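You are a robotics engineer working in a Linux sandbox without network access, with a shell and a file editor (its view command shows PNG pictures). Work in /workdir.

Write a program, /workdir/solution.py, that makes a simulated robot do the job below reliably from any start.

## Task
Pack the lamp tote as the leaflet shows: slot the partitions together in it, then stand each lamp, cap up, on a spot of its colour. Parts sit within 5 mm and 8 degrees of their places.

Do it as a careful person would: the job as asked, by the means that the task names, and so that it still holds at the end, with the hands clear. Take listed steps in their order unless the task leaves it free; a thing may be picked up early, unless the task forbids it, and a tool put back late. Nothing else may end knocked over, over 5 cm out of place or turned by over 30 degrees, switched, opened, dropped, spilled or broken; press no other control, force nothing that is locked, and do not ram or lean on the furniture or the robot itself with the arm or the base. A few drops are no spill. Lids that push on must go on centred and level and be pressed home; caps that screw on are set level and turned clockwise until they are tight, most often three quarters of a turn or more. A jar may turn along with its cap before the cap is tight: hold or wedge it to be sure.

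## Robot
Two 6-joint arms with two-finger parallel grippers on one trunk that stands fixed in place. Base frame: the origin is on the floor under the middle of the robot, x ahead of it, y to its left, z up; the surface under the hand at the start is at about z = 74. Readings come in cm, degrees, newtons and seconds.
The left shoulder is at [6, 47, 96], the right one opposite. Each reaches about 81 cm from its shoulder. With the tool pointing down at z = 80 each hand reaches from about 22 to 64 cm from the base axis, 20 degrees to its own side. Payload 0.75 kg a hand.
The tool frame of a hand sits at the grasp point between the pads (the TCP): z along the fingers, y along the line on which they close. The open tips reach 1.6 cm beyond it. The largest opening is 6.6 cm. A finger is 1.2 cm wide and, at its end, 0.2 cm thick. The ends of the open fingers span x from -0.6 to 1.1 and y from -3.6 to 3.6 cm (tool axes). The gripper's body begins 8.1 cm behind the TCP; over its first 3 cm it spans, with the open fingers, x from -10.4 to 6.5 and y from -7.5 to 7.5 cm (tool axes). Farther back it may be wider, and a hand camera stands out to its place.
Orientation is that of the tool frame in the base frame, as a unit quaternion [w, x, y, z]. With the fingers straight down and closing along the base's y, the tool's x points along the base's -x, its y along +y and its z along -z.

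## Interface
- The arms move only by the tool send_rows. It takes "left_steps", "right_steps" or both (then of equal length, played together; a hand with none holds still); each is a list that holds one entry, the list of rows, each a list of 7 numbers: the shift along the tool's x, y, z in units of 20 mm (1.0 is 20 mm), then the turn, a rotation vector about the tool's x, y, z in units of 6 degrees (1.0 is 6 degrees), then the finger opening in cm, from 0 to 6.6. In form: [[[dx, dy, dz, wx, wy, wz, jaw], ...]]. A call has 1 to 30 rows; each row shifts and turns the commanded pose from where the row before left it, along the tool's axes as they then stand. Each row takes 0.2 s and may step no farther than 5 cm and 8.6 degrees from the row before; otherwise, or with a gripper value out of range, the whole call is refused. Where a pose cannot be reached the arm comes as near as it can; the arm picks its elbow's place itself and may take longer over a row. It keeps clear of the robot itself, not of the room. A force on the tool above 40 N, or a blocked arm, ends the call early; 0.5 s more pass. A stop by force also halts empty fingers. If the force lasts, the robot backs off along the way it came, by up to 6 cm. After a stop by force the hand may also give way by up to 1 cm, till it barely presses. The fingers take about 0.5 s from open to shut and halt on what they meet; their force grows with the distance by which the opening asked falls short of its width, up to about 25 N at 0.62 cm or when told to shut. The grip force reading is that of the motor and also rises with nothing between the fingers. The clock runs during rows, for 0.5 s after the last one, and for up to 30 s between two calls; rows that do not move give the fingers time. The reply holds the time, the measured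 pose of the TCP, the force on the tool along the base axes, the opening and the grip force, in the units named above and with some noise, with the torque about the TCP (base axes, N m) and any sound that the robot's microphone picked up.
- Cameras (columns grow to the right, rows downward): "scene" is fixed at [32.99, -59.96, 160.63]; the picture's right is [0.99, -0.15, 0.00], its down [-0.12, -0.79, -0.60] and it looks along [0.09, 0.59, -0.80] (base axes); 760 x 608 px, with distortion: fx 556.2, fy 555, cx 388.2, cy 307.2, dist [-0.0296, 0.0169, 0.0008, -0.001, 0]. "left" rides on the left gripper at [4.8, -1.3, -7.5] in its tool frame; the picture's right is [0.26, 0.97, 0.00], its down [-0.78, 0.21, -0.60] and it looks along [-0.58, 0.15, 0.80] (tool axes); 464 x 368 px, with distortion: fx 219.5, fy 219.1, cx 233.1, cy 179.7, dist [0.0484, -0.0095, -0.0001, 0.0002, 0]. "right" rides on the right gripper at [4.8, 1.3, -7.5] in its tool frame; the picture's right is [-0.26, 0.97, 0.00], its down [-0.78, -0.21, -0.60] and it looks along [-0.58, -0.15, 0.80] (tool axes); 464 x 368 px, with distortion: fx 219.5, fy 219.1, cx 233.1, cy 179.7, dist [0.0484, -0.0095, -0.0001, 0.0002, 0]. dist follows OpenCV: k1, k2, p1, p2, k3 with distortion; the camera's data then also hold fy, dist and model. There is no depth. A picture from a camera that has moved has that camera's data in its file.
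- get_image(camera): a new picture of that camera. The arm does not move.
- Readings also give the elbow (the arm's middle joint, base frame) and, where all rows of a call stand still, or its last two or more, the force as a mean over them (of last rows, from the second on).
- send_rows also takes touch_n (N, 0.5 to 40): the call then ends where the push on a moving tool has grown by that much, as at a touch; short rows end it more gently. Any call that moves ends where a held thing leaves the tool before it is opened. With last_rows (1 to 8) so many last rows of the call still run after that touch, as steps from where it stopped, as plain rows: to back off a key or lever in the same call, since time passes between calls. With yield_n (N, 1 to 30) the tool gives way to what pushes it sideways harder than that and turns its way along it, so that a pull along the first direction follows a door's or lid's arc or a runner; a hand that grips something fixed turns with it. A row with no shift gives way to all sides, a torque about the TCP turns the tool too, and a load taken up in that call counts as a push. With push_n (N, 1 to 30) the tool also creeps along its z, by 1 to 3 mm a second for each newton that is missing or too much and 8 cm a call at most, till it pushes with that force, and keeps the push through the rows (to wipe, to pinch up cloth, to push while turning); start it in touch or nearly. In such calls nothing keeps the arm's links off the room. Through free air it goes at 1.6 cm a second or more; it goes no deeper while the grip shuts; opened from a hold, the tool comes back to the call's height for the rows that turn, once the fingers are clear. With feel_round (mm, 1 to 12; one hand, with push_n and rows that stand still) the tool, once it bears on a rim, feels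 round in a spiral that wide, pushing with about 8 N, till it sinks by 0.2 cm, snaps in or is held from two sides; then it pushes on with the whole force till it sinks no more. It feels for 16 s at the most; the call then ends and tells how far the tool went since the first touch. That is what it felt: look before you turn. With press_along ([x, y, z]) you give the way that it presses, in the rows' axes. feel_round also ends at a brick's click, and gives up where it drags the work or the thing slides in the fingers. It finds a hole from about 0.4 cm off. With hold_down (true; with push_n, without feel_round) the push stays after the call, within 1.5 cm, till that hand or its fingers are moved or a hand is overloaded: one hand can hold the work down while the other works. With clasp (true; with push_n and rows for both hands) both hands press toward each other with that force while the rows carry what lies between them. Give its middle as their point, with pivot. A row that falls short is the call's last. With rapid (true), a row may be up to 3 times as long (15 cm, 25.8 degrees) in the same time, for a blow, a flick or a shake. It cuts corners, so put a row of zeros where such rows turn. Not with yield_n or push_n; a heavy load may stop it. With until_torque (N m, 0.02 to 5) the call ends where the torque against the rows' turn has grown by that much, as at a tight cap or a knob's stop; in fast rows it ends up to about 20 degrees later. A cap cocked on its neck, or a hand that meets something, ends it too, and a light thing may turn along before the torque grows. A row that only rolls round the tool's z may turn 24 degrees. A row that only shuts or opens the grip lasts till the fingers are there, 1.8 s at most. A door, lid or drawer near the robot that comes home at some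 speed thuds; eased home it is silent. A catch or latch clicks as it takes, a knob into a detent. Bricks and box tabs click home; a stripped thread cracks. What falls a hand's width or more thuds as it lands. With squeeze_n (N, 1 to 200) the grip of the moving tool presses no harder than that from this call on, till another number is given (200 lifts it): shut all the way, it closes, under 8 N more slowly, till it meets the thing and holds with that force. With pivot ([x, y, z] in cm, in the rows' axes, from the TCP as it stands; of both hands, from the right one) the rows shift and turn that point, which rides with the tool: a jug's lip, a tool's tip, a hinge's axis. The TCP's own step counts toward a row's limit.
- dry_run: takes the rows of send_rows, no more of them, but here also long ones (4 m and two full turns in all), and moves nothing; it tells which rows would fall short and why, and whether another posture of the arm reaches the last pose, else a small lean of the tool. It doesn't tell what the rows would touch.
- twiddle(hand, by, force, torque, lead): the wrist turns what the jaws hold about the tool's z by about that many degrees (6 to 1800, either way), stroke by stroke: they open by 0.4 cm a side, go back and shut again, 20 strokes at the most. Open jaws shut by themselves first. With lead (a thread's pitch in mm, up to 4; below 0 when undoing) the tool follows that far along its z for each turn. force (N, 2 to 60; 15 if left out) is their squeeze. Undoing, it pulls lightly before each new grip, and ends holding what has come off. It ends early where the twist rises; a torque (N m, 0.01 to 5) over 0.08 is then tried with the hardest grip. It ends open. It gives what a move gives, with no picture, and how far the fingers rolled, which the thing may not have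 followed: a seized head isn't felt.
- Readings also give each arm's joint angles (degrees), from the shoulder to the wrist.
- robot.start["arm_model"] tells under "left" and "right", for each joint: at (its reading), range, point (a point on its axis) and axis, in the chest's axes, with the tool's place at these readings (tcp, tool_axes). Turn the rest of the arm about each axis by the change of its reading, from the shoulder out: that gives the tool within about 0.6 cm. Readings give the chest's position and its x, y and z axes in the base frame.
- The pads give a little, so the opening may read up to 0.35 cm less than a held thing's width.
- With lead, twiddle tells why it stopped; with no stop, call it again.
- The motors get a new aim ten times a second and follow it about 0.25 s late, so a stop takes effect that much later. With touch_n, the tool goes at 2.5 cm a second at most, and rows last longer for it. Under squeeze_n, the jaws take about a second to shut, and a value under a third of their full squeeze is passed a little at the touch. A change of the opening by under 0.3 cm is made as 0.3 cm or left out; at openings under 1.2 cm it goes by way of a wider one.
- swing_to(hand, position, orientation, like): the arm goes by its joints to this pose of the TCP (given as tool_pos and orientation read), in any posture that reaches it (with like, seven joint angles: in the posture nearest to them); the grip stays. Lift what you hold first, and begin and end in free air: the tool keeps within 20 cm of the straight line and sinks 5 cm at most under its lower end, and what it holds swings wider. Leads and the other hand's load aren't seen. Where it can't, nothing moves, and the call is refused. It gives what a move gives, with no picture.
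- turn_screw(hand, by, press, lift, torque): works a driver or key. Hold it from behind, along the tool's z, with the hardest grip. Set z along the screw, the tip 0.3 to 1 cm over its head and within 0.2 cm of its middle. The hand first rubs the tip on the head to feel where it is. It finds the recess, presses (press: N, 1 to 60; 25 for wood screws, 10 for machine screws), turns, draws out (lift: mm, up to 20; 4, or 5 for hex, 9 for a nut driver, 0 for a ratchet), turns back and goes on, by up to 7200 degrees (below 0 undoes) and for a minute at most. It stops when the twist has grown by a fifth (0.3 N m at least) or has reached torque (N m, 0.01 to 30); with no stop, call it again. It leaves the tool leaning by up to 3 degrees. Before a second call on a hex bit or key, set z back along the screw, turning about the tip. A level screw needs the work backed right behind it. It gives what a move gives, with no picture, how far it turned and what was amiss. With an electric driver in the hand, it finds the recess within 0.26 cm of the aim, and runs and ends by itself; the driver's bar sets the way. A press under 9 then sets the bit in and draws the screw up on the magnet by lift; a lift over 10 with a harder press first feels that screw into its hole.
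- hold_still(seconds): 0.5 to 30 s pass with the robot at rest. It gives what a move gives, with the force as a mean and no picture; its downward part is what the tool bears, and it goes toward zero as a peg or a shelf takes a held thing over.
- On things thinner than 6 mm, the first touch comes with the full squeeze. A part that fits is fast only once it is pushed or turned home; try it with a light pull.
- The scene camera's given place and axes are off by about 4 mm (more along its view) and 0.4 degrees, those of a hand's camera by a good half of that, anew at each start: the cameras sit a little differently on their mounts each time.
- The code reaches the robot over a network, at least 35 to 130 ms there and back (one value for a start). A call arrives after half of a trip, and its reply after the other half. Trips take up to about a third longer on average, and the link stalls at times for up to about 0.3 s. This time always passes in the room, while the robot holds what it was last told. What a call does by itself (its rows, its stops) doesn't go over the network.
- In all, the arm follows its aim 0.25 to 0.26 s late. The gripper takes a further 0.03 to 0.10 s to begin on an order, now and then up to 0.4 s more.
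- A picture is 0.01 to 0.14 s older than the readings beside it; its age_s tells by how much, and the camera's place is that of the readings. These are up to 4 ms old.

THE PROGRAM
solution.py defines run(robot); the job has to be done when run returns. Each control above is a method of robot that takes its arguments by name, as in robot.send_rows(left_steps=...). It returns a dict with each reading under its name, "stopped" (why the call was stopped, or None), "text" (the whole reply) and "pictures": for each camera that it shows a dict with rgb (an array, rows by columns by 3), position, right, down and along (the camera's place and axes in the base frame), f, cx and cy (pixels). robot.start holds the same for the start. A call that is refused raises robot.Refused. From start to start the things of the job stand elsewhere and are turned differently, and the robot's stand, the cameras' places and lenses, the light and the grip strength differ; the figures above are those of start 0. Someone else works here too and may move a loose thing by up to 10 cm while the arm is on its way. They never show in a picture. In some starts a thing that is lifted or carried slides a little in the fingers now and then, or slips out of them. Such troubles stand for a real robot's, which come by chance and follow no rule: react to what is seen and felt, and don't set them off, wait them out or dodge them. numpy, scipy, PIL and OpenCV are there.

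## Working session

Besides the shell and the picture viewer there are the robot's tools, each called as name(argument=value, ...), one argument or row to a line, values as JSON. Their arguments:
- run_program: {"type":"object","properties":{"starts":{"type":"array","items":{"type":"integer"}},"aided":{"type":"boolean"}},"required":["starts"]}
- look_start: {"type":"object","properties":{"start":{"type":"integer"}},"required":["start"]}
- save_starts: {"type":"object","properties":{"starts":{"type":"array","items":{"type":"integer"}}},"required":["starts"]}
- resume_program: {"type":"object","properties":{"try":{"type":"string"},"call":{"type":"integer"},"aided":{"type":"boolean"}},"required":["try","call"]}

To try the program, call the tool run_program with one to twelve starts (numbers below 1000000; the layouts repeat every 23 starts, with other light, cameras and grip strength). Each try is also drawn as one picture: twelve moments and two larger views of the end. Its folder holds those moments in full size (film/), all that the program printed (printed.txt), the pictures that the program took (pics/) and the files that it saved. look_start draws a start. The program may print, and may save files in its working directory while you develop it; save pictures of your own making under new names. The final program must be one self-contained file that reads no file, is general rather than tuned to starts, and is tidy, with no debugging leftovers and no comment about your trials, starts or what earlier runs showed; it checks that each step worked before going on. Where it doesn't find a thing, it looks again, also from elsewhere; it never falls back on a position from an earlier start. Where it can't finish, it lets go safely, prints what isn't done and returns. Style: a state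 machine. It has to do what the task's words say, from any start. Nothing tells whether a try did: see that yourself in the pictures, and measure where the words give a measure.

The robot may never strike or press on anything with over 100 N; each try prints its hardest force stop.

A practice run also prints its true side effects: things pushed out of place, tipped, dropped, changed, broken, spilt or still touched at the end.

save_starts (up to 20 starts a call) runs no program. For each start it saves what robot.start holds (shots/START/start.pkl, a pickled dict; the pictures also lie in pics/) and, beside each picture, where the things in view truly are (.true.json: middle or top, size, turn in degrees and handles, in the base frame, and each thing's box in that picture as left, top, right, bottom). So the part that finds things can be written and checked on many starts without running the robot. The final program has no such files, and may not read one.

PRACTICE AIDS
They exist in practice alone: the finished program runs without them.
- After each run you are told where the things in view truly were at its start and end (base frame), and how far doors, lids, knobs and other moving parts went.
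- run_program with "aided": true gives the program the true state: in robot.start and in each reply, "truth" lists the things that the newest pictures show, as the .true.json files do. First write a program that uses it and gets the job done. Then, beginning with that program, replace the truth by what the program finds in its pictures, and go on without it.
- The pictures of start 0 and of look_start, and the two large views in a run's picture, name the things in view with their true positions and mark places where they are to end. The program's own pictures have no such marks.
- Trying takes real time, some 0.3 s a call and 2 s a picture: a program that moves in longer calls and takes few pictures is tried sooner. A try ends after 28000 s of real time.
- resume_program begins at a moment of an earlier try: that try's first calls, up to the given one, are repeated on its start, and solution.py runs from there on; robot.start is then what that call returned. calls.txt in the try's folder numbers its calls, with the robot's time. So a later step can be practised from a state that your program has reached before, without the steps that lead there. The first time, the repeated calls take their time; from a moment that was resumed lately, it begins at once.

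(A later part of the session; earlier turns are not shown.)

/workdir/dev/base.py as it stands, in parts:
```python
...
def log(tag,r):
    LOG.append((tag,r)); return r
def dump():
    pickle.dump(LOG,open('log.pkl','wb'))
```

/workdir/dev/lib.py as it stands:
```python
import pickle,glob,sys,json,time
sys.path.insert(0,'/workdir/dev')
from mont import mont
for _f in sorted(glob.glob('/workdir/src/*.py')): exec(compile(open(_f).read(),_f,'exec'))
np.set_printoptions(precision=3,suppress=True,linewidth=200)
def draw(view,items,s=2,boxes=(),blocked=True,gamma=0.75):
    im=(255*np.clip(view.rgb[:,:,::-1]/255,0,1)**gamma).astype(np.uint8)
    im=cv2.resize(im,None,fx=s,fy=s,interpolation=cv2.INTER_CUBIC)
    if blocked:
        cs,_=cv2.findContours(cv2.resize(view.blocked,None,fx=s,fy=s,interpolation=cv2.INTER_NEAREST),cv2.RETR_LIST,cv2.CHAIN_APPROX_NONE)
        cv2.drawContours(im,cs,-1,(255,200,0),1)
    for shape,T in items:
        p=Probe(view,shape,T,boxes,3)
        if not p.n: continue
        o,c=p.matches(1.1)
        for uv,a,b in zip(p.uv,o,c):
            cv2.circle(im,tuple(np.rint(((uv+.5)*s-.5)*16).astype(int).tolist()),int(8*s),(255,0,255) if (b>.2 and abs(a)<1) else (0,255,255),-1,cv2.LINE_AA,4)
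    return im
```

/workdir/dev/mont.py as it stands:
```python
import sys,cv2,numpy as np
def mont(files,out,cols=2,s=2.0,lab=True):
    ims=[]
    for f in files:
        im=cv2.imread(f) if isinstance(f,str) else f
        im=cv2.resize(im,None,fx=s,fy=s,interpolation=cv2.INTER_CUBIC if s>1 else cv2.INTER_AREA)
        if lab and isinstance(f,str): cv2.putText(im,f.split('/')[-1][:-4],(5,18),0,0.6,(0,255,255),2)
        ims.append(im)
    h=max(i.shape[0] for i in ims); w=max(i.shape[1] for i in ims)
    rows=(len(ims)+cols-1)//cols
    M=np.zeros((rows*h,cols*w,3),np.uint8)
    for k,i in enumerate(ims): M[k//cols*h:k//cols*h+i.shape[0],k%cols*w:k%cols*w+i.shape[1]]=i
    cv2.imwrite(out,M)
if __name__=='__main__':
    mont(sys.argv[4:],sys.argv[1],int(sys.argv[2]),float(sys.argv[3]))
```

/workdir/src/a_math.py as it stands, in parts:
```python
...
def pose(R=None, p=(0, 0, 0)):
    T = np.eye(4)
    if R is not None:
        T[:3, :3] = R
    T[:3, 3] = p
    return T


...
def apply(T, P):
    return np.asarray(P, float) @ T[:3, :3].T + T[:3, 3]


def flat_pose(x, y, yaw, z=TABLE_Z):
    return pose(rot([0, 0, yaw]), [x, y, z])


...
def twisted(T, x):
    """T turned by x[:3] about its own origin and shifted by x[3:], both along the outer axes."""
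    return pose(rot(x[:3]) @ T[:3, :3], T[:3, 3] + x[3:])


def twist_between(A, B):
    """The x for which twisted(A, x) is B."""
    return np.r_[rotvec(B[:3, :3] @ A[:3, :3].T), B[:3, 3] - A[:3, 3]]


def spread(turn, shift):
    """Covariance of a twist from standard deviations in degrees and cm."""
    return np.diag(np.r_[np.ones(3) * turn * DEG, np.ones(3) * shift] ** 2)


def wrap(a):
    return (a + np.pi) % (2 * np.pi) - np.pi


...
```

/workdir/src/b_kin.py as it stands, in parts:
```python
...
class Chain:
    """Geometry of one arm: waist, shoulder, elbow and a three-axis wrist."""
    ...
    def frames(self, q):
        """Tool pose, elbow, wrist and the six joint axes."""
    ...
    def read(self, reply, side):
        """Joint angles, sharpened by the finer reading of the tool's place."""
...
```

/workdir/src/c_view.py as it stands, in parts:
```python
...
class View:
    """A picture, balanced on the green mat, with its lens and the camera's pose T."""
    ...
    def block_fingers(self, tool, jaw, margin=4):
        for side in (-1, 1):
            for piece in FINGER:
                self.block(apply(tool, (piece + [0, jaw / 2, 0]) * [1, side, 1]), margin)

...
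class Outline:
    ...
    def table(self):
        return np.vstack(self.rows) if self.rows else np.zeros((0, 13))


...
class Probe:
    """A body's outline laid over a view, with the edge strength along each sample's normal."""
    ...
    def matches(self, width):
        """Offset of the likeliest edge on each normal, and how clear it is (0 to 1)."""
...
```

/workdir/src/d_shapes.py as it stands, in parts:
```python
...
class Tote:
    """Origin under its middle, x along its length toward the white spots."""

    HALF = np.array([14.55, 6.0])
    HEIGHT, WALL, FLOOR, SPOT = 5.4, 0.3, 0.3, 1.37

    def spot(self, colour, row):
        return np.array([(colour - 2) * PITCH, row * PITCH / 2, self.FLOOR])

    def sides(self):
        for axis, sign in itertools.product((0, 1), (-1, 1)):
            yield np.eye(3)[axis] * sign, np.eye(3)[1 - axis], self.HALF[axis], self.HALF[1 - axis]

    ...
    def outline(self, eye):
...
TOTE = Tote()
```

View /workdir/start0/pics/000_scene.png

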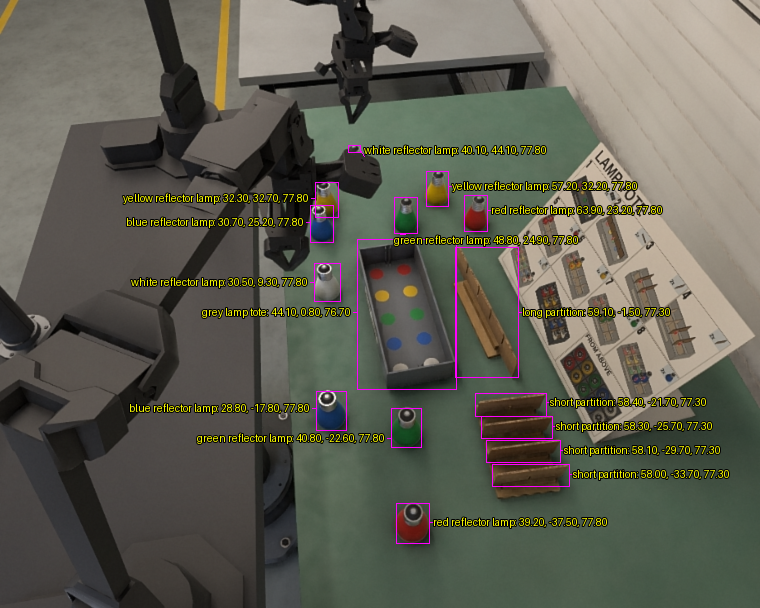

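```bash
cd /workdir; python dev/mont.py tmp/a.png 3 1.4 runs/003_start0/pics/0{60,62,64,67,69,71,73,76}_right.png runs/003_start0/pics/079_left.png; cat dev/e1.py | tail -30
```

```text
        else: print(r['clock'],r['right_tool_pos'],r['right_orientation'],r['right_contact_force'],r['right_joint angles'])
    z=[0,0,0,0,0,0,6.6]
    show('zero',robot.send_rows(right_steps=[[z]]),True)
    for i in range(3): show('zero',robot.send_rows(right_steps=[[z]]))
    r=robot.dry_run(right_steps=[[[-20,0,0,0,0,0,6.6]]]); print(r)
    r=robot.dry_run(right_steps=[[[-2,0,0,0,0,0,6.6]]]); print(r)
    show('fw',robot.send_rows(right_steps=[[[-2.5,0,0,0,0,0,6.6]]*2]))
    for i in range(3): show('zero',robot.send_rows(right_steps=[[z]]))
    for i in range(6): show('fw1mm',robot.send_rows(right_steps=[[[-.05,0,0,0,0,0,6.6]]]))
    for i in range(12): show('bk1mm',robot.send_rows(right_steps=[[[.05,0,0,0,0,0,6.6]]]))
    for i in range(12): show('up1mm',robot.send_rows(right_steps=[[[0,0,-.05,0,0,0,6.6]]]))
    for i in range(12): show('y1mm',robot.send_rows(right_steps=[[[0,.05,0,0,0,0,6.6]]]))
    show('img',robot.get_image(camera='right'),True)
    def go(h,p,R,t):
        try:
            show(t,robot.swing_to(hand=h,position=[float(x) for x in p],orientation=matq(R)),t=='a')
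            log(t+'_img',robot.get_image(camera=h))
        except robot.Refused as e: print('refused',t,e)
    go('right',[43,-4,92],tool_R(90,0),'a')
    go('right',[44,3,86],tool_R(90,20),'b')
    go('right',[50,-8,86],tool_R(10,20),'c')
    go('right',[55,-12,86],tool_R(30,20),'d')
    go('right',[56,-36,86],tool_R(70,10),'e')
    go('right',[52,-28,86],tool_R(0,0),'f')
    go('right',[40,-22,88],tool_R(0,0),'g')
    log('scene',robot.get_image(camera='scene'))
    go('left',[44,12,86],tool_R(-90,0),'h')
    go('left',[44,9,86],tool_R(-70,30,170),'i')
    log('scene',robot.get_image(camera='scene'))
    dump()
```

View /workdir/tmp/a.png

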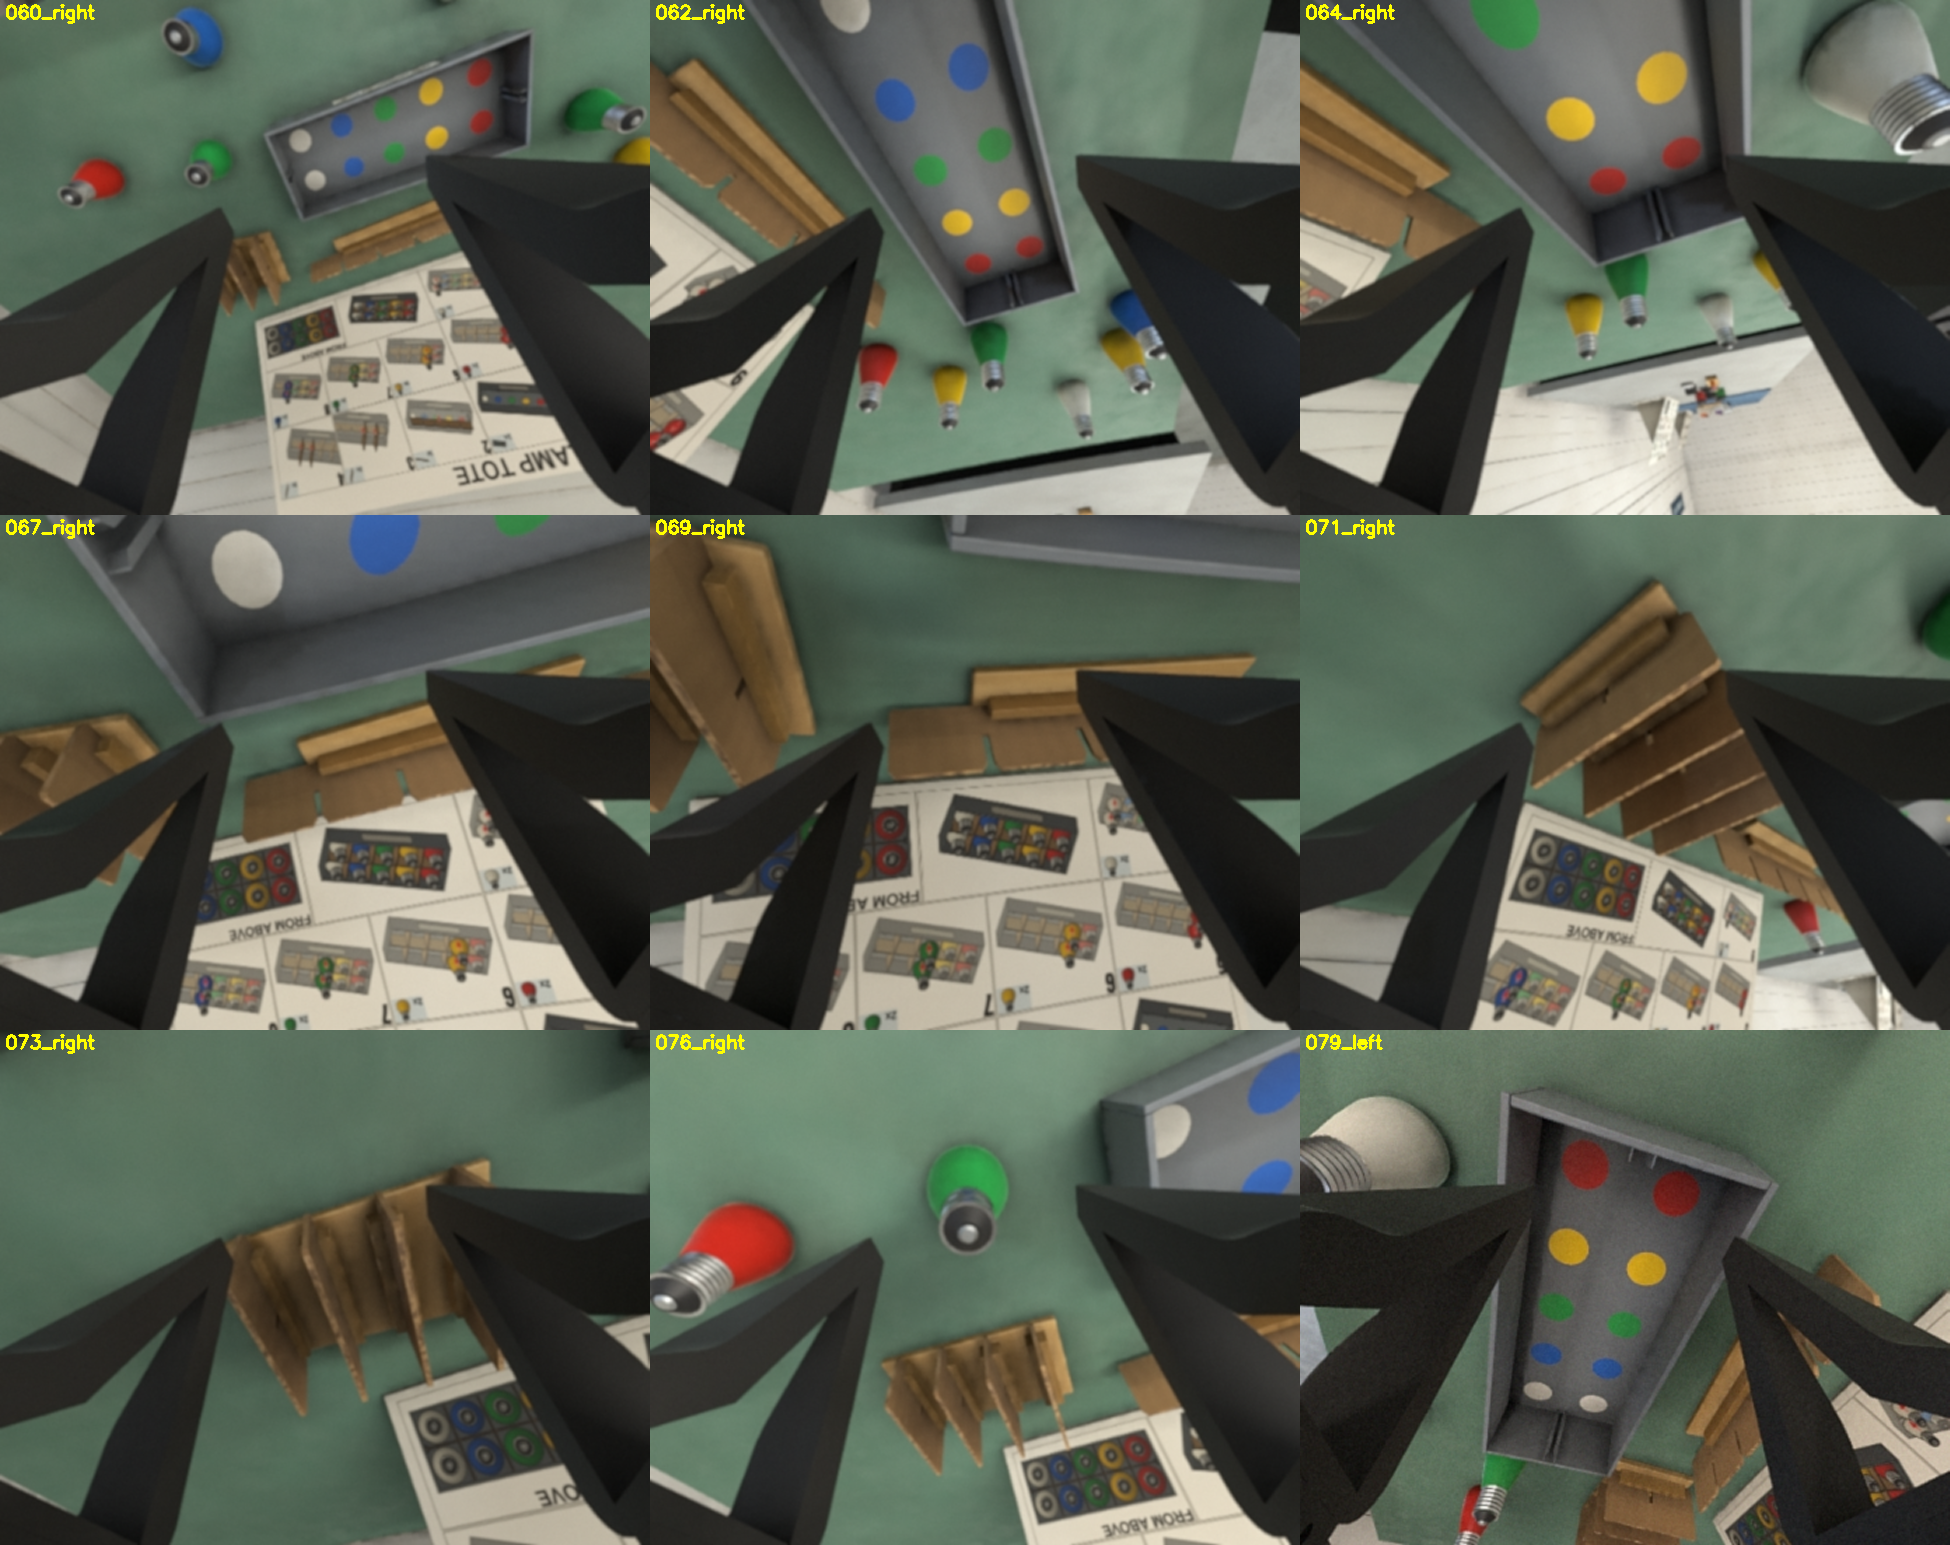

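```bash
cd /workdir; cat > tmp/dims.py <<'EOF'
import sys; sys.path.insert(0,'/workdir/dev')
from lib import *
OUT=pickle.load(open('tmp/OUT.pkl','rb'))
V=[]
for st in OUT:
    L=pickle.load(open(f'runs/004_start{st}/log.pkl','rb'))
    for o in OUT[st]:
        if o['hits']<120: continue
        v=View(L[o['k']][1]['pictures'][o['h']]); v.block_fingers(v.T@inv(o['mount']),6.6,7)
        V.append([v,o['T'],st])
print(len(V))
class T2(Tote):
    PX=5.7;PY=5.7
    def spot(s,c,r): return np.array([(c-2)*s.PX,r*s.PY/2,s.FLOOR])
t=T2(); t.WALL=0.4
names=['WALL','FLOOR','PX','PY','SPOT','HEIGHT']
for it in range(3):
    n=len(names)+5+3
    H=np.zeros((n,n)); g=np.zeros(n); ss=[]
    for w in V:
        v,T,st=w
        f=Fit([v],t,T,spread(1,.3),search=False); w[1]=T=f.T
        p=Probe(v,t,T,(),3); o,c=p.matches(1.2)
        eye=apply(inv(T),v.T[:3,3])
        S0=t.outline(eye).table()
        idx=[np.argmin(abs(S0[:,:12]-s[:12]).sum(1)) for s in p.samples]
        cols=[]
        for nm in names:
            setattr(t,nm,getattr(t,nm)+1e-3); S1=t.outline(eye).table(); setattr(t,nm,getattr(t,nm)-1e-3)
            if len(S1)!=len(S0): break
            cols.append((((S1-S0)[idx,:3]@T[:3,:3].T)*p.J[:,3:]).sum(1)/1e-3)
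        if len(cols)<len(names): continue
        S=p.samples; spot=abs(S[:,2]-t.FLOOR)<1e-6
        ci=np.rint(S[:,0]/5.7+2)
        for k in range(5): cols.append(1.0*(spot&(ci==k)))
        rim=abs(S[:,2]-t.HEIGHT)<1e-6
        cols.append(1.0*(rim&(S[:,10]>0))); cols.append(1.0*(rim&(S[:,10]<0)));cols.append(1.0*(S[:,2]==0))
        B=np.array(cols).T; W=c/p.noise**2/(1+(o/.6)**2)**2
        A=p.J; M=np.linalg.inv(A.T@(A*W[:,None])+1e-6*np.eye(6))
        BA=B.T@(A*W[:,None])
        H+=B.T@(B*W[:,None])-BA@M@BA.T; g+=B.T@(W*o)-BA@M@(A.T@(W*o))
    d=np.linalg.solve(H+1e-3*np.eye(n),g)
    for k,nm in enumerate(names): setattr(t,nm,getattr(t,nm)+d[k])
    print({nm:round(getattr(t,nm),3) for nm in names},d[len(names):],np.sqrt(np.diag(np.linalg.inv(H+1e-3*np.eye(n))))[:6]*3)
EOF
python tmp/dims.py
```

```text
115
{'WALL': np.float64(0.362), 'FLOOR': np.float64(0.322), 'PX': np.float64(5.706), 'PY': np.float64(5.711), 'SPOT': np.float64(1.39), 'HEIGHT': np.float64(5.278)} [ 0.179 -0.118  0.282  0.193 -0.284 -0.26  -0.392 -0.14 ] [0.009 0.088 0.002 0.004 0.004 0.089]
{'WALL': np.float64(0.357), 'FLOOR': np.float64(0.346), 'PX': np.float64(5.707), 'PY': np.float64(5.713), 'SPOT': np.float64(1.39), 'HEIGHT': np.float64(5.267)} [ 0.16  -0.132  0.268  0.179 -0.295 -0.211 -0.35  -0.089] [0.008 0.084 0.002 0.004 0.004 0.084]
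{'WALL': np.float64(0.356), 'FLOOR': np.float64(0.36), 'PX': np.float64(5.707), 'PY': np.float64(5.713), 'SPOT': np.float64(1.39), 'HEIGHT': np.float64(5.272)} [ 0.154 -0.139  0.263  0.174 -0.297 -0.209 -0.34  -0.081] [0.008 0.086 0.002 0.004 0.004 0.086]
```

```bash
cd /workdir; sed -i 's/HEIGHT, WALL, FLOOR, SPOT = 5.4, 0.3, 0.3, 1.37/HEIGHT, WALL, FLOOR, SPOT = 5.4, 0.38, 0.46, 1.39/' src/d_shapes.py
cat > tmp/cal0.py <<'EOF'
import sys; sys.path.insert(0,'/workdir/dev')
from lib import *
import os
if not os.path.exists('tmp/C.pkl'):
    OUT=pickle.load(open('tmp/OUT.pkl','rb')); C={}
    for st in OUT:
        L=pickle.load(open(f'runs/004_start{st}/log.pkl','rb')); C[st]=[]
        tt=[t for t in L[0][1]['truth'] if 'tote' in t['name']][0]
        for o in OUT[st]:
            if o['hits']<100: continue
            h=o['h']; v=View(L[o['k']][1]['pictures'][h]); v.block_fingers(v.T@inv(o['mount']),6.6,7)
            f=Fit([v],TOTE,o['T'],spread(2,1),search=False)
            ch=Chain(L[0][1],h)
            k=o['k']
            while L[k][0]!='go': k-=1
            k0=k-1
            while L[k0][0]=='img': k0-=1
            q=ch.ik(v.T@inv(o['mount'])); qr=ch.read(L[k][1],h)
            if q is None or abs(wrap(q-qr)).max()>0.05: continue
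            qc=ch.ik(pose(L[k][1]['cmd'][2],L[k][1]['cmd'][1]))
            C[st].append(dict(h=h,q=q,qc=qc,ch=ch.__dict__,mount=o['mount'],T=f.T,cam=v.T,info=f.info,tt=tt,k=o['k']))
    pickle.dump(C,open('tmp/C.pkl','wb'))
C=pickle.load(open('tmp/C.pkl','rb'))
from scipy.optimize import least_squares
def mk(d):
    c=Chain.__new__(Chain); c.__dict__=d; return c
def torques(ch,q):
    T,e,w,ax=ch.frames(q)
    ms=[((ch.shoulder+e)/2,0.8,1),((e+w)/2,0.8,2),(w+T[:3,2]*7+T[:3,0]*-1.,0.9,5)]
    piv=[ch.shoulder,ch.shoulder,e,w,w,w]
    return np.array([sum(m*np.cross(p-piv[j],-UP)@ax[j] for p,m,l in ms if l>=j)*0.098 for j in range(6)])
for st in C:
  for mode in ('base','flex','flex+scale','flex+base','flex+dir'):
    X=C[st]; tt=X[0]['tt']
    for x in X:
        x['c']=mk(x['ch']); x['tq']=torques(x['c'],x['q']); x['rel']=inv(x['cam'])@x['T']
        R=np.linalg.cholesky(np.linalg.inv(np.linalg.inv(x['info'])+spread(.15,.04))).T; x['R']=R
        x['dir']=np.sign(x['qc']-x['q']-np.array([0,-1.2,-.35,0,0,0])*DEG)
    sig=np.r_[np.array([1.5,1,1,3,3,3])*DEG,[.25*DEG]*3,[.2]*3,np.ones(6)*(1*DEG if 'flex' in mode else 1e-6),np.ones(6)*(0.02 if 'scale' in mode else 1e-6),[.5*DEG if 'flex+base' in mode else 1e-6]*2,[.3 if 'flex+base' in mode else 1e-6]*3,np.ones(6)*(0.5*DEG if 'dir' in mode else 1e-6)]
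    N=len(sig)
    def cam(p,x):
        a=p[3:3+N]*sig if x['h']=='left' else p[3+N:]*sig
        q=x['q']+a[:6]+a[12:18]*x['tq']+a[18:24]*x['q']+a[29:35]*x['dir']
        T=x['c'].fk(q); s=x['c'].shoulder
        T=pose(None,s+a[26:29])@pose(rot([a[24],a[25],0]))@pose(None,-s)@T
        return T@twisted(x['mount'],a[6:12])
    def errs(p):
        Tt=flat_pose(tt['centre'][0]+p[0],tt['centre'][1]+p[1],tt['yaw']*DEG+p[2]*DEG)
        return [twist_between(Tt,cam(p,x)@x['rel']) for x in X]
    def res(p): return np.r_[np.concatenate([x['R']@e for x,e in zip(X,errs(p))]),p[3:],p[:3]/5]
    r=least_squares(res,np.zeros(3+2*N),max_nfev=6)
    E=np.array(errs(r.x))
    print(st,mode,len(X),'cost %.0f'%(2*r.cost),'tote',r.x[:3],'rms',np.std(E[:,:3],0)/DEG,np.std(E[:,3:],0))
    for k,h in enumerate('LR'):
        a=r.x[3+k*N:3+k*N+N]*sig
        print('   ',h,'off',a[:6]/DEG,'mnt',a[6:9]/DEG,a[9:12],*(['flex',a[12:18]/DEG] if 'flex' in mode else []),*([a[18:24]] if 'scale' in mode else []),*([a[24:26]/DEG,a[26:29]] if mode=='flex+base' else []),*([a[29:]/DEG] if 'dir' in mode else []))
EOF
time python tmp/cal0.py
```

```text
0 base 38 cost 119 tote [-0.02   0.541  0.797] rms [0.19  0.256 0.116] [0.032 0.03  0.035]
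    L off [-1.745 -0.013  0.074  2.168  2.431  2.513] mnt [-0.036 -0.21  -0.001] [-0.051 -0.114 -0.176]
    R off [-0.776 -0.22   0.149  4.182 -1.215  1.288] mnt [-0.108 -0.12   0.005] [-0.073  0.016 -0.035]
0 flex 38 cost 112 tote [-0.119  0.511  0.787] rms [0.192 0.261 0.109] [0.031 0.028 0.031]
    L off [-1.652 -0.174  0.047  2.163  2.409  2.589] mnt [-0.026 -0.205 -0.   ] [-0.056 -0.121 -0.166] flex [-0.     0.007  0.047  0.031 -0.212  0.194]
    R off [-0.727 -0.692  0.242  4.191 -1.292  1.328] mnt [-0.129 -0.108  0.005] [-0.079  0.015 -0.009] flex [ 0.     0.032  0.052  0.109  0.03  -0.158]
0 flex+scale 38 cost 103 tote [-0.157  0.609  0.838] rms [0.182 0.262 0.093] [0.03  0.029 0.031]
    L off [-1.903 -0.456  0.85   2.151  2.354  2.626] mnt [-0.015 -0.214 -0.001] [-0.071 -0.116 -0.083] flex [-0.     0.007 -0.051  0.194  0.091 -0.044] [ 0.005  0.    -0.002  0.002  0.     0.001]
    R off [-0.528 -0.452  0.142  4.226 -1.326  1.336] mnt [-0.14  -0.084  0.006] [-0.075  0.005  0.004] flex [ 0.     0.     0.039 -0.422  0.231 -0.163] [-0.003  0.003  0.    -0.006  0.001  0.   ]
0 flex+base 38 cost 82 tote [-0.197  0.539  0.738] rms [0.138 0.237 0.092] [0.028 0.025 0.029]
    L off [-1.401  0.441 -0.019  2.118  2.34   2.773] mnt [-0.003 -0.15   0.002] [-0.09  -0.14  -0.124] flex [ 0.    -0.005  0.014  0.088 -0.053  0.282] [-0.304 -0.224] [0.026 0.283 0.061]
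    R off [-0.533  0.022 -0.212  4.07  -1.35   1.544] mnt [-0.13  -0.077  0.002] [-0.12   0.039  0.024] flex [ 0.    -0.002  0.066  0.086  0.19  -0.215] [0.267 0.113] [-0.025 -0.285  0.064]
0 flex+dir 38 cost 105 tote [-0.126  0.523  0.791] rms [0.185 0.265 0.104] [0.03  0.027 0.031]
    L off [-1.655 -0.26   0.131  2.166  2.397  2.587] mnt [-0.021 -0.203 -0.001] [-0.054 -0.117 -0.151] flex [-0.     0.012  0.039  0.083 -0.294  0.217] [-0.007 -0.01  -0.018 -0.007 -0.025 -0.028]
    R off [-0.723 -0.678  0.056  4.204 -1.268  1.323] mnt [-0.135 -0.111  0.004] [-0.073  0.025  0.   ] flex [ 0.     0.03   0.1    0.192 -0.143 -0.256] [-0.005  0.008  0.001 -0.026 -0.032  0.009]
10 base 36 cost 72 tote [0.363 0.428 0.211] rms [0.1   0.255 0.074] [0.022 0.025 0.037]
    L off [-0.676 -0.004  0.204 -0.133  0.375 -2.426] mnt [ 0.059 -0.159  0.006] [-0.247  0.147  0.057]
    R off [ 0.161  0.064 -0.023  1.394 -2.328 -1.931] mnt [ 0.065 -0.157 -0.047] [-0.144  0.222  0.19 ]
10 flex 36 cost 62 tote [0.257 0.39  0.176] rms [0.101 0.256 0.063] [0.022 0.02  0.031]
    L off [-0.58  -0.068  0.25  -0.149  0.345 -2.372] mnt [ 0.064 -0.14   0.007] [-0.249  0.141  0.004] flex [ 0.     0.009  0.006 -0.347 -0.247  0.483]
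    R off [ 0.209 -0.368  0.435  1.406 -2.365 -1.873] mnt [ 0.041 -0.139 -0.046] [-0.147  0.221  0.202] flex [-0.     0.041 -0.063  0.054 -0.045  0.021]
10 flex+scale 36 cost 55 tote [0.294 0.45  0.2  ] rms [0.096 0.255 0.055] [0.018 0.018 0.028]
    L off [-0.628 -0.046  0.452 -0.117  0.418 -2.339] mnt [ 0.057 -0.123  0.005] [-0.243  0.151 -0.002] flex [ 0.    -0.001  0.001  0.091 -0.383  0.058] [-0.    -0.    -0.001  0.004 -0.001  0.001]
    R off [ 0.304 -0.47  -0.424  1.423 -2.501 -1.879] mnt [ 0.046 -0.15  -0.045] [-0.152  0.211  0.191] flex [ 0.     0.084 -0.012  0.202  0.094  0.017] [-0.002 -0.001  0.005  0.     0.004 -0.   ]
10 flex+base 36 cost 58 tote [0.275 0.398 0.172] rms [0.093 0.254 0.063] [0.021 0.018 0.029]
    L off [-0.545 -0.051  0.23  -0.104  0.292 -2.348] mnt [ 0.094 -0.176  0.005] [-0.237  0.151  0.035] flex [-0.     0.004  0.021 -0.291 -0.224  0.357] [ 0.108 -0.117] [0.018 0.024 0.042]
    R off [ 0.196 -0.146  0.259  1.363 -2.335 -1.866] mnt [ 0.054 -0.117 -0.047] [-0.155  0.226  0.163] flex [-0.     0.034 -0.045  0.048 -0.128  0.063] [ 0.138 -0.024] [-0.019 -0.025 -0.048]
10 flex+dir 36 cost 59 tote [0.256 0.382 0.176] rms [0.103 0.254 0.061] [0.021 0.019 0.03 ]
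    L off [-0.576 -0.022  0.418 -0.152  0.333 -2.37 ] mnt [ 0.067 -0.128  0.007] [-0.252  0.142  0.005] flex [ 0.     0.003 -0.039 -0.408 -0.238  0.502] [-0.     0.007 -0.01  -0.012  0.002  0.009]
    R off [ 0.205 -0.422  0.467  1.389 -2.348 -1.869] mnt [ 0.037 -0.142 -0.047] [-0.153  0.224  0.214] flex [ 0.     0.045 -0.069 -0.028 -0.018 -0.029] [ 0.017 -0.001  0.002 -0.013  0.005  0.012]
17 base 36 cost 3020 tote [-0.035  0.207 -0.023] rms [0.327 6.241 0.119] [0.375 0.075 0.101]
    L off [-0.516 -0.565  0.901  0.347 -0.305  2.688] mnt [ 0.1    0.143 -0.005] [ 0.061 -0.118 -0.36 ]
    R off [-0.247 -0.067  0.078  1.708 -1.     1.452] mnt [ 0.093  0.071 -0.004] [ 0.001  0.113 -0.086]
17 flex 36 cost 2978 tote [-0.034 -0.004 -0.195] rms [0.31  6.276 0.1  ] [0.378 0.078 0.093]
    L off [-0.374  0.473 -0.926  0.309 -0.322  2.655] mnt [ 0.086  0.09  -0.007] [ 0.092 -0.116 -0.491] flex [ 0.    -0.089  0.399 -1.132 -0.698  0.458]
    R off [-0.358 -0.836  0.468  1.703 -1.116  1.52 ] mnt [ 0.062  0.104 -0.003] [-0.012  0.104 -0.034] flex [-0.     0.049  0.036  0.26   0.097 -0.15 ]
17 flex+scale 36 cost 2826 tote [-0.048 -0.004 -0.199] rms [0.287 6.304 0.11 ] [0.355 0.075 0.104]
    L off [-0.651 -3.705  3.318  0.287  0.211  2.814] mnt [ 0.105  0.043 -0.012] [ 0.137 -0.094 -0.493] flex [-0.     0.829 -0.474 -0.968 -0.777  0.203] [ 0.007 -0.108 -0.012  0.007 -0.007  0.001]
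    R off [-0.328 -0.481  0.434  1.72  -1.12   1.517] mnt [ 0.045  0.111 -0.002] [-0.009  0.096 -0.009] flex [ 0.    -0.032  0.078 -0.021  0.156 -0.134] [-0.     0.007 -0.001 -0.003 -0.     0.   ]
17 flex+base 36 cost 2953 tote [-0.059 -0.01  -0.357] rms [0.282 6.291 0.089] [0.375 0.075 0.096]
    L off [-0.117 -0.288 -0.937  0.413 -0.301  2.695] mnt [ 0.098  0.001 -0.008] [ 0.112 -0.115 -0.461] flex [ 0.    -0.103  0.423 -1.642 -0.649  0.242] [0.756 0.235] [ 0.169  0.086 -0.014]
    R off [-0.476 -0.4    0.113  1.6   -1.093  1.568] mnt [ 0.086  0.109 -0.006] [-0.02   0.123 -0.052] flex [-0.     0.028  0.041  0.116  0.094 -0.179] [0.122 0.202] [-0.169 -0.086  0.031]
17 flex+dir 36 cost 2871 tote [-0.051  0.1   -0.204] rms [0.254 6.307 0.125] [0.377 0.065 0.097]
    L off [-0.284  0.216 -1.763  0.074 -0.172  2.784] mnt [ 0.215  0.037 -0.013] [ 0.112 -0.08  -0.31 ] flex [ 0.    -0.116  0.707 -0.593 -1.493  0.688] [ 0.033  0.046  0.042 -0.037 -0.149  0.059]
    R off [-0.279 -0.673  0.504  1.696 -1.113  1.601] mnt [ 0.057  0.094 -0.003] [-0.009  0.111 -0.053] flex [ 0.     0.048 -0.027  0.169  0.198 -0.047] [-0.013 -0.012 -0.013 -0.017 -0.017  0.01 ]
real	0m24.982s
user	0m32.753s
sys	0m0.166s
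```

```bash
cd /workdir; cat > tmp/servo2.py <<'EOF'
import sys; sys.path.insert(0,'/workdir/dev')
from lib import *
def levers(ch,q):
    T,e,w,ax=ch.frames(q)
    piv=[ch.shoulder,ch.shoulder,e,w,w,w]
    def tq(p,l): return np.array([np.cross(p-piv[j],-UP)@ax[j]*(l>=j) for j in range(6)])
    return np.array([tq(e,1),tq(w,2),tq(w+T[:3,2]*10,5),tq(w+T[:3,0]*10,5)-tq(w,5)])
D={}
for st in (0,10,17):
    L=pickle.load(open(f'runs/004_start{st}/log.pkl','rb'))
    for h in ('left','right'):
        ch=Chain(L[0][1],h); last=ch.read(L[0][1],h); X=[]
        for t,r in L:
            if t=='go' and r['cmd'][0]==h:
                q=ch.read(r,h); qc=ch.ik(pose(r['cmd'][2],r['cmd'][1]))
                if qc is not None and abs(wrap(qc-q)).max()<0.08: X.append((wrap(qc-q)/DEG,(q-last)/DEG,levers(ch,q),q/DEG,np.linalg.norm(ch.frames(qc)[2]-ch.shoulder)))
                last=q
        D[st,h]=X
for j in range(6):
    print('joint',j)
    for k,X in D.items():
        e=np.array([x[0][j] for x in X]); d=np.array([x[1][j] for x in X]); lv=np.array([x[2][:,j] for x in X])
        tau=lv@np.array([0.8,0.8,1.0,-0.1])/(100 if j==1 else 50 if j==2 else 10)
        ok=abs(d)>4; s=np.sign(d)
        A=np.c_[s,tau,s*abs(tau)][ok] if j else s[ok,None]
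        c=np.linalg.lstsq(A,e[ok],rcond=None)[0]; r=e[ok]-A@c
        print('  ',k,ok.sum(),c,'rms %.3f max %.2f'%(r.std(),abs(r).max()),'tau',tau.min().round(2),tau.max().round(2))
X=D[0,'right']
for x in X: print(x[0],x[1].round(0),x[3].round(0),round(x[4],1))
EOF
python tmp/servo2.py
```

```text
joint 0
   (0, 'left') 22 [0.15] rms 0.052 max 0.09 tau 0.0 0.0
   (0, 'right') 22 [0.153] rms 0.064 max 0.13 tau 0.0 0.0
   (10, 'left') 21 [0.164] rms 0.055 max 0.13 tau 0.0 0.0
   (10, 'right') 23 [0.179] rms 0.094 max 0.20 tau 0.0 0.0
   (17, 'left') 26 [0.175] rms 0.090 max 0.16 tau 0.0 0.0
   (17, 'right') 21 [0.151] rms 0.077 max 0.17 tau 0.0 0.0
joint 1
   (0, 'left') 25 [ 2.148 -1.124 -0.949] rms 0.483 max 2.05 tau 0.71 1.28
   (0, 'right') 23 [ 1.895 -1.102 -0.834] rms 0.299 max 1.11 tau 0.65 1.26
   (10, 'left') 23 [ 0.44  -1.426  0.831] rms 0.108 max 0.24 tau 0.82 1.26
   (10, 'right') 23 [ 0.424 -1.402  0.783] rms 0.091 max 0.24 tau 0.34 1.01
   (17, 'left') 21 [ 1.833 -1.043 -0.987] rms 0.462 max 1.74 tau 0.53 1.06
   (17, 'right') 27 [ 0.618 -1.383  0.578] rms 0.076 max 0.18 tau 0.49 1.24
joint 2
   (0, 'left') 27 [ 2.761 -0.402 -2.042] rms 0.296 max 0.86 tau 0.95 1.14
   (0, 'right') 26 [ 1.942 -0.354 -1.262] rms 0.196 max 0.40 tau 0.95 1.16
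   (10, 'left') 27 [ 0.981 -0.371 -0.359] rms 0.288 max 0.96 tau 0.95 1.17
   (10, 'right') 26 [ 1.417 -0.352 -0.986] rms 0.142 max 0.40 tau 0.92 1.1
   (17, 'left') 27 [ 1.581 -0.395 -1.044] rms 0.250 max 0.97 tau 0.94 1.11
   (17, 'right') 29 [ 0.347 -0.313  0.193] rms 0.142 max 0.36 tau 0.9 1.13
joint 3
   (0, 'left') 21 [ 0.212 -0.453 -0.27 ] rms 0.166 max 0.37 tau -0.27 0.47
   (0, 'right') 24 [0.142 0.106 0.532] rms 0.154 max 0.41 tau -0.43 0.3
   (10, 'left') 21 [ 0.194 -0.549  0.348] rms 0.177 max 0.52 tau -0.29 0.33
   (10, 'right') 24 [ 0.196 -0.381  0.694] rms 0.184 max 0.44 tau -0.41 0.22
   (17, 'left') 20 [ 0.233 -0.196  0.706] rms 0.264 max 0.98 tau -0.28 0.3
   (17, 'right') 27 [ 0.127 -0.723  0.012] rms 0.124 max 0.27 tau -0.42 0.29
joint 4
   (0, 'left') 26 [ 0.234 -0.128  0.713] rms 0.226 max 0.50 tau 0.05 0.45
   (0, 'right') 25 [ 0.355 -0.302 -0.022] rms 0.236 max 0.48 tau 0.04 0.46
   (10, 'left') 28 [ 0.442 -0.367 -0.323] rms 0.229 max 0.46 tau 0.1 0.53
   (10, 'right') 23 [ 0.385 -0.518 -0.348] rms 0.149 max 0.32 tau 0.04 0.45
   (17, 'left') 24 [ 0.217 -0.246  0.209] rms 0.144 max 0.26 tau 0.0 0.51
   (17, 'right') 26 [ 0.297 -0.314  0.126] rms 0.187 max 0.43 tau 0.04 0.47
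joint 5
   (0, 'left') 31 [ 0.282 -4.92  -0.984] rms 0.172 max 0.43 tau -0.05 0.04
   (0, 'right') 29 [ 0.406 -0.443 -5.55 ] rms 0.182 max 0.40 tau -0.03 0.05
   (10, 'left') 29 [ 0.189 -2.057  6.202] rms 0.191 max 0.49 tau -0.05 0.04
   (10, 'right') 27 [0.36  1.022 0.85 ] rms 0.216 max 0.47 tau -0.03 0.05
   (17, 'left') 28 [ 0.27  -3.827 -1.876] rms 0.203 max 0.52 tau -0.05 0.04
   (17, 'right') 31 [ 0.279  2.204 -0.894] rms 0.211 max 0.42 tau -0.03 0.05
[ 0.065 -0.319  0.234 -0.049 -0.57   0.408] [  2.  12.   6.  -9. -35.  15.] [62. 30. 69. -9. 64. 75.] 52.9
[-0.146 -2.166  0.222  0.194  0.094 -0.33 ] [-15. -18.  30.  13.   0. -77.] [ 47.  11. 100.   4.  64.  -2.] 43.3
[ 0.089 -0.129 -0.958  0.055  0.286 -0.389] [  3.   8. -16.   0.  10. -49.] [ 50.  19.  83.   5.  74. -51.] 49.3
[ 0.286 -0.218 -0.995 -0.368 -0.336  0.711] [ 13.  17. -18.  -9.  -7.  79.] [63. 37. 65. -4. 67. 28.] 54.2
[-0.149 -0.414 -0.638  0.196  0.025 -0.413] [-16.   2.  -1.   4.   1. -63.] [ 47.  39.  65.  -0.  68. -35.] 54.3
[-0.22  -2.365  0.453  0.402 -0.503 -0.312] [ -8. -21.  35.  15. -22. -40.] [ 39.  18. 100.  15.  47. -75.] 43.1
[ 0.09  -0.143 -1.184  0.074  0.596  0.215] [ 15.  10. -18.  -4.  11.  80.] [54. 28. 82. 11. 58.  5.] 49.7
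[-0.117 -0.192 -1.322 -0.085  0.613 -0.542] [ -7.  25. -46. -10.  33. -65.] [ 47.  53.  36.   1.  91. -60.] 59.3
[-0.131 -2.277  0.197  0.158 -0.268  0.027] [ -0. -34.  67.  -3. -46.  65.] [ 47.  19. 103.  -2.  45.   5.] 42.1
[-0.144 -1.943  0.443  0.349 -0.083 -0.374] [ -7. -20.  17.  18.   0. -37.] [ 40.  -1. 120.  16.  46. -32.] 35.0
[ 0.176 -0.361 -0.903 -0.089  0.212  0.242] [ 23.  41. -69. -15.  37.  69.] [63. 40. 52.  1. 83. 38.] 57.0
[-0.051 -2.834  0.469 -0.057 -0.743  0.145] [  0.  -4.  21.   1. -27.   3.] [63. 36. 73.  2. 56. 41.] 51.9
[-0.134 -2.603  0.598 -0.213 -0.554 -0.279] [-10. -16.  17.  -1.  -1. -33.] [53. 21. 90.  0. 55.  8.] 46.6
[ 0.114 -0.137 -1.105  0.5    0.484 -0.494] [ 3.  2. -3.  4.  2. -7.] [56. 23. 87.  4. 56.  1.] 48.2
[ 0.168 -0.211 -1.086  0.07   0.435  0.422] [  2.  12. -23.  -5.  21.  52.] [58. 34. 64. -1. 77. 54.] 54.5
[-0.066 -2.399 -0.083  0.052 -0.025 -0.107] [ -16.   -8.   20.   15.  -15. -133.] [ 42.  27.  84.  15.  63. -80.] 48.7
[ 0.165 -0.191 -1.041 -0.169  0.36   0.432] [ 16.   4. -13. -22.   8. 110.] [59. 31. 71. -7. 70. 30.] 52.7
[-0.16  -2.11   0.415  0.128 -0.619 -0.221] [-16. -21.  42.  15. -21. -77.] [ 43.  10. 113.   8.  49. -47.] 38.0
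[ 0.272 -0.384 -0.804 -0.219 -0.028  0.527] [ 21.  26. -45.  -7.  15.  81.] [64. 36. 68.  1. 63. 34.] 53.5
[-0.223 -2.172  0.239  0.618 -0.445 -0.646] [-19. -21.  39.  10. -31. -92.] [ 45.  15. 107.  12.  33. -58.] 40.5
[ 0.181 -1.846 -0.135 -0.263  0.694  0.601] [ 2. -4.  2. -6. 15. 11.] [ 46.  10. 110.   5.  48. -47.] 39.7
[ 0.106 -0.395 -0.771 -0.033  0.088  0.3  ] [ 10.  15. -36.  -5.  35.  25.] [ 57.  25.  73.   0.  82. -22.] 52.1
[-0.049 -1.09  -0.2   -0.304  0.307  0.059] [  -9.  -17.   25. -139.  124.   64.] [47. 34. 69. 30. 60. 64.] 53.0
[-0.158 -0.335  0.088  0.449 -0.344 -0.264] [ -2.   2.   4.  10.  -3. -23.] [45. 36. 73. 39. 57. 41.] 51.9
[ 0.153 -2.414 -0.029  0.052 -0.179 -0.134] [ 15. -10.   8. -54.  -9. 120.] [ 60.  26.  82. -14.  49. 161.] 49.5
[-0.029 -0.378 -0.921  0.014  0.033 -0.069] [-13.  13. -24.  25.   6. -49.] [ 47.  39.  58.  11.  55. 112.] 55.9
[ 0.125 -0.439 -0.801 -0.262  0.098 -0.141] [  12.    3.   -5.  -30.   13. -280.] [  59.   42.   52.  -19.   68. -168.] 56.9
[-0.252 -2.547 -0.507  0.404  0.805  0.177] [-4. -1.  0.  6.  7.  3.] [  55.   41.   53.  -13.   74. -165.] 56.7
[-0.132 -2.344  0.241  0.306 -0.504  0.139] [-10. -23.  42.  39. -29. 242.] [45. 18. 95. 27. 45. 77.] 45.1
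[ 0.229 -0.44  -0.798 -0.378  0.011  0.6  ] [  3.  28. -43. -27.  19.  83.] [ 48.  46.  52.  -0.  64. 159.] 57.0
[ 0.172 -2.613 -0.646  0.179  0.039 -0.27 ] [  8.   0.  -9.   7.  24. -67.] [56. 47. 43.  7. 88. 93.] 58.4
```

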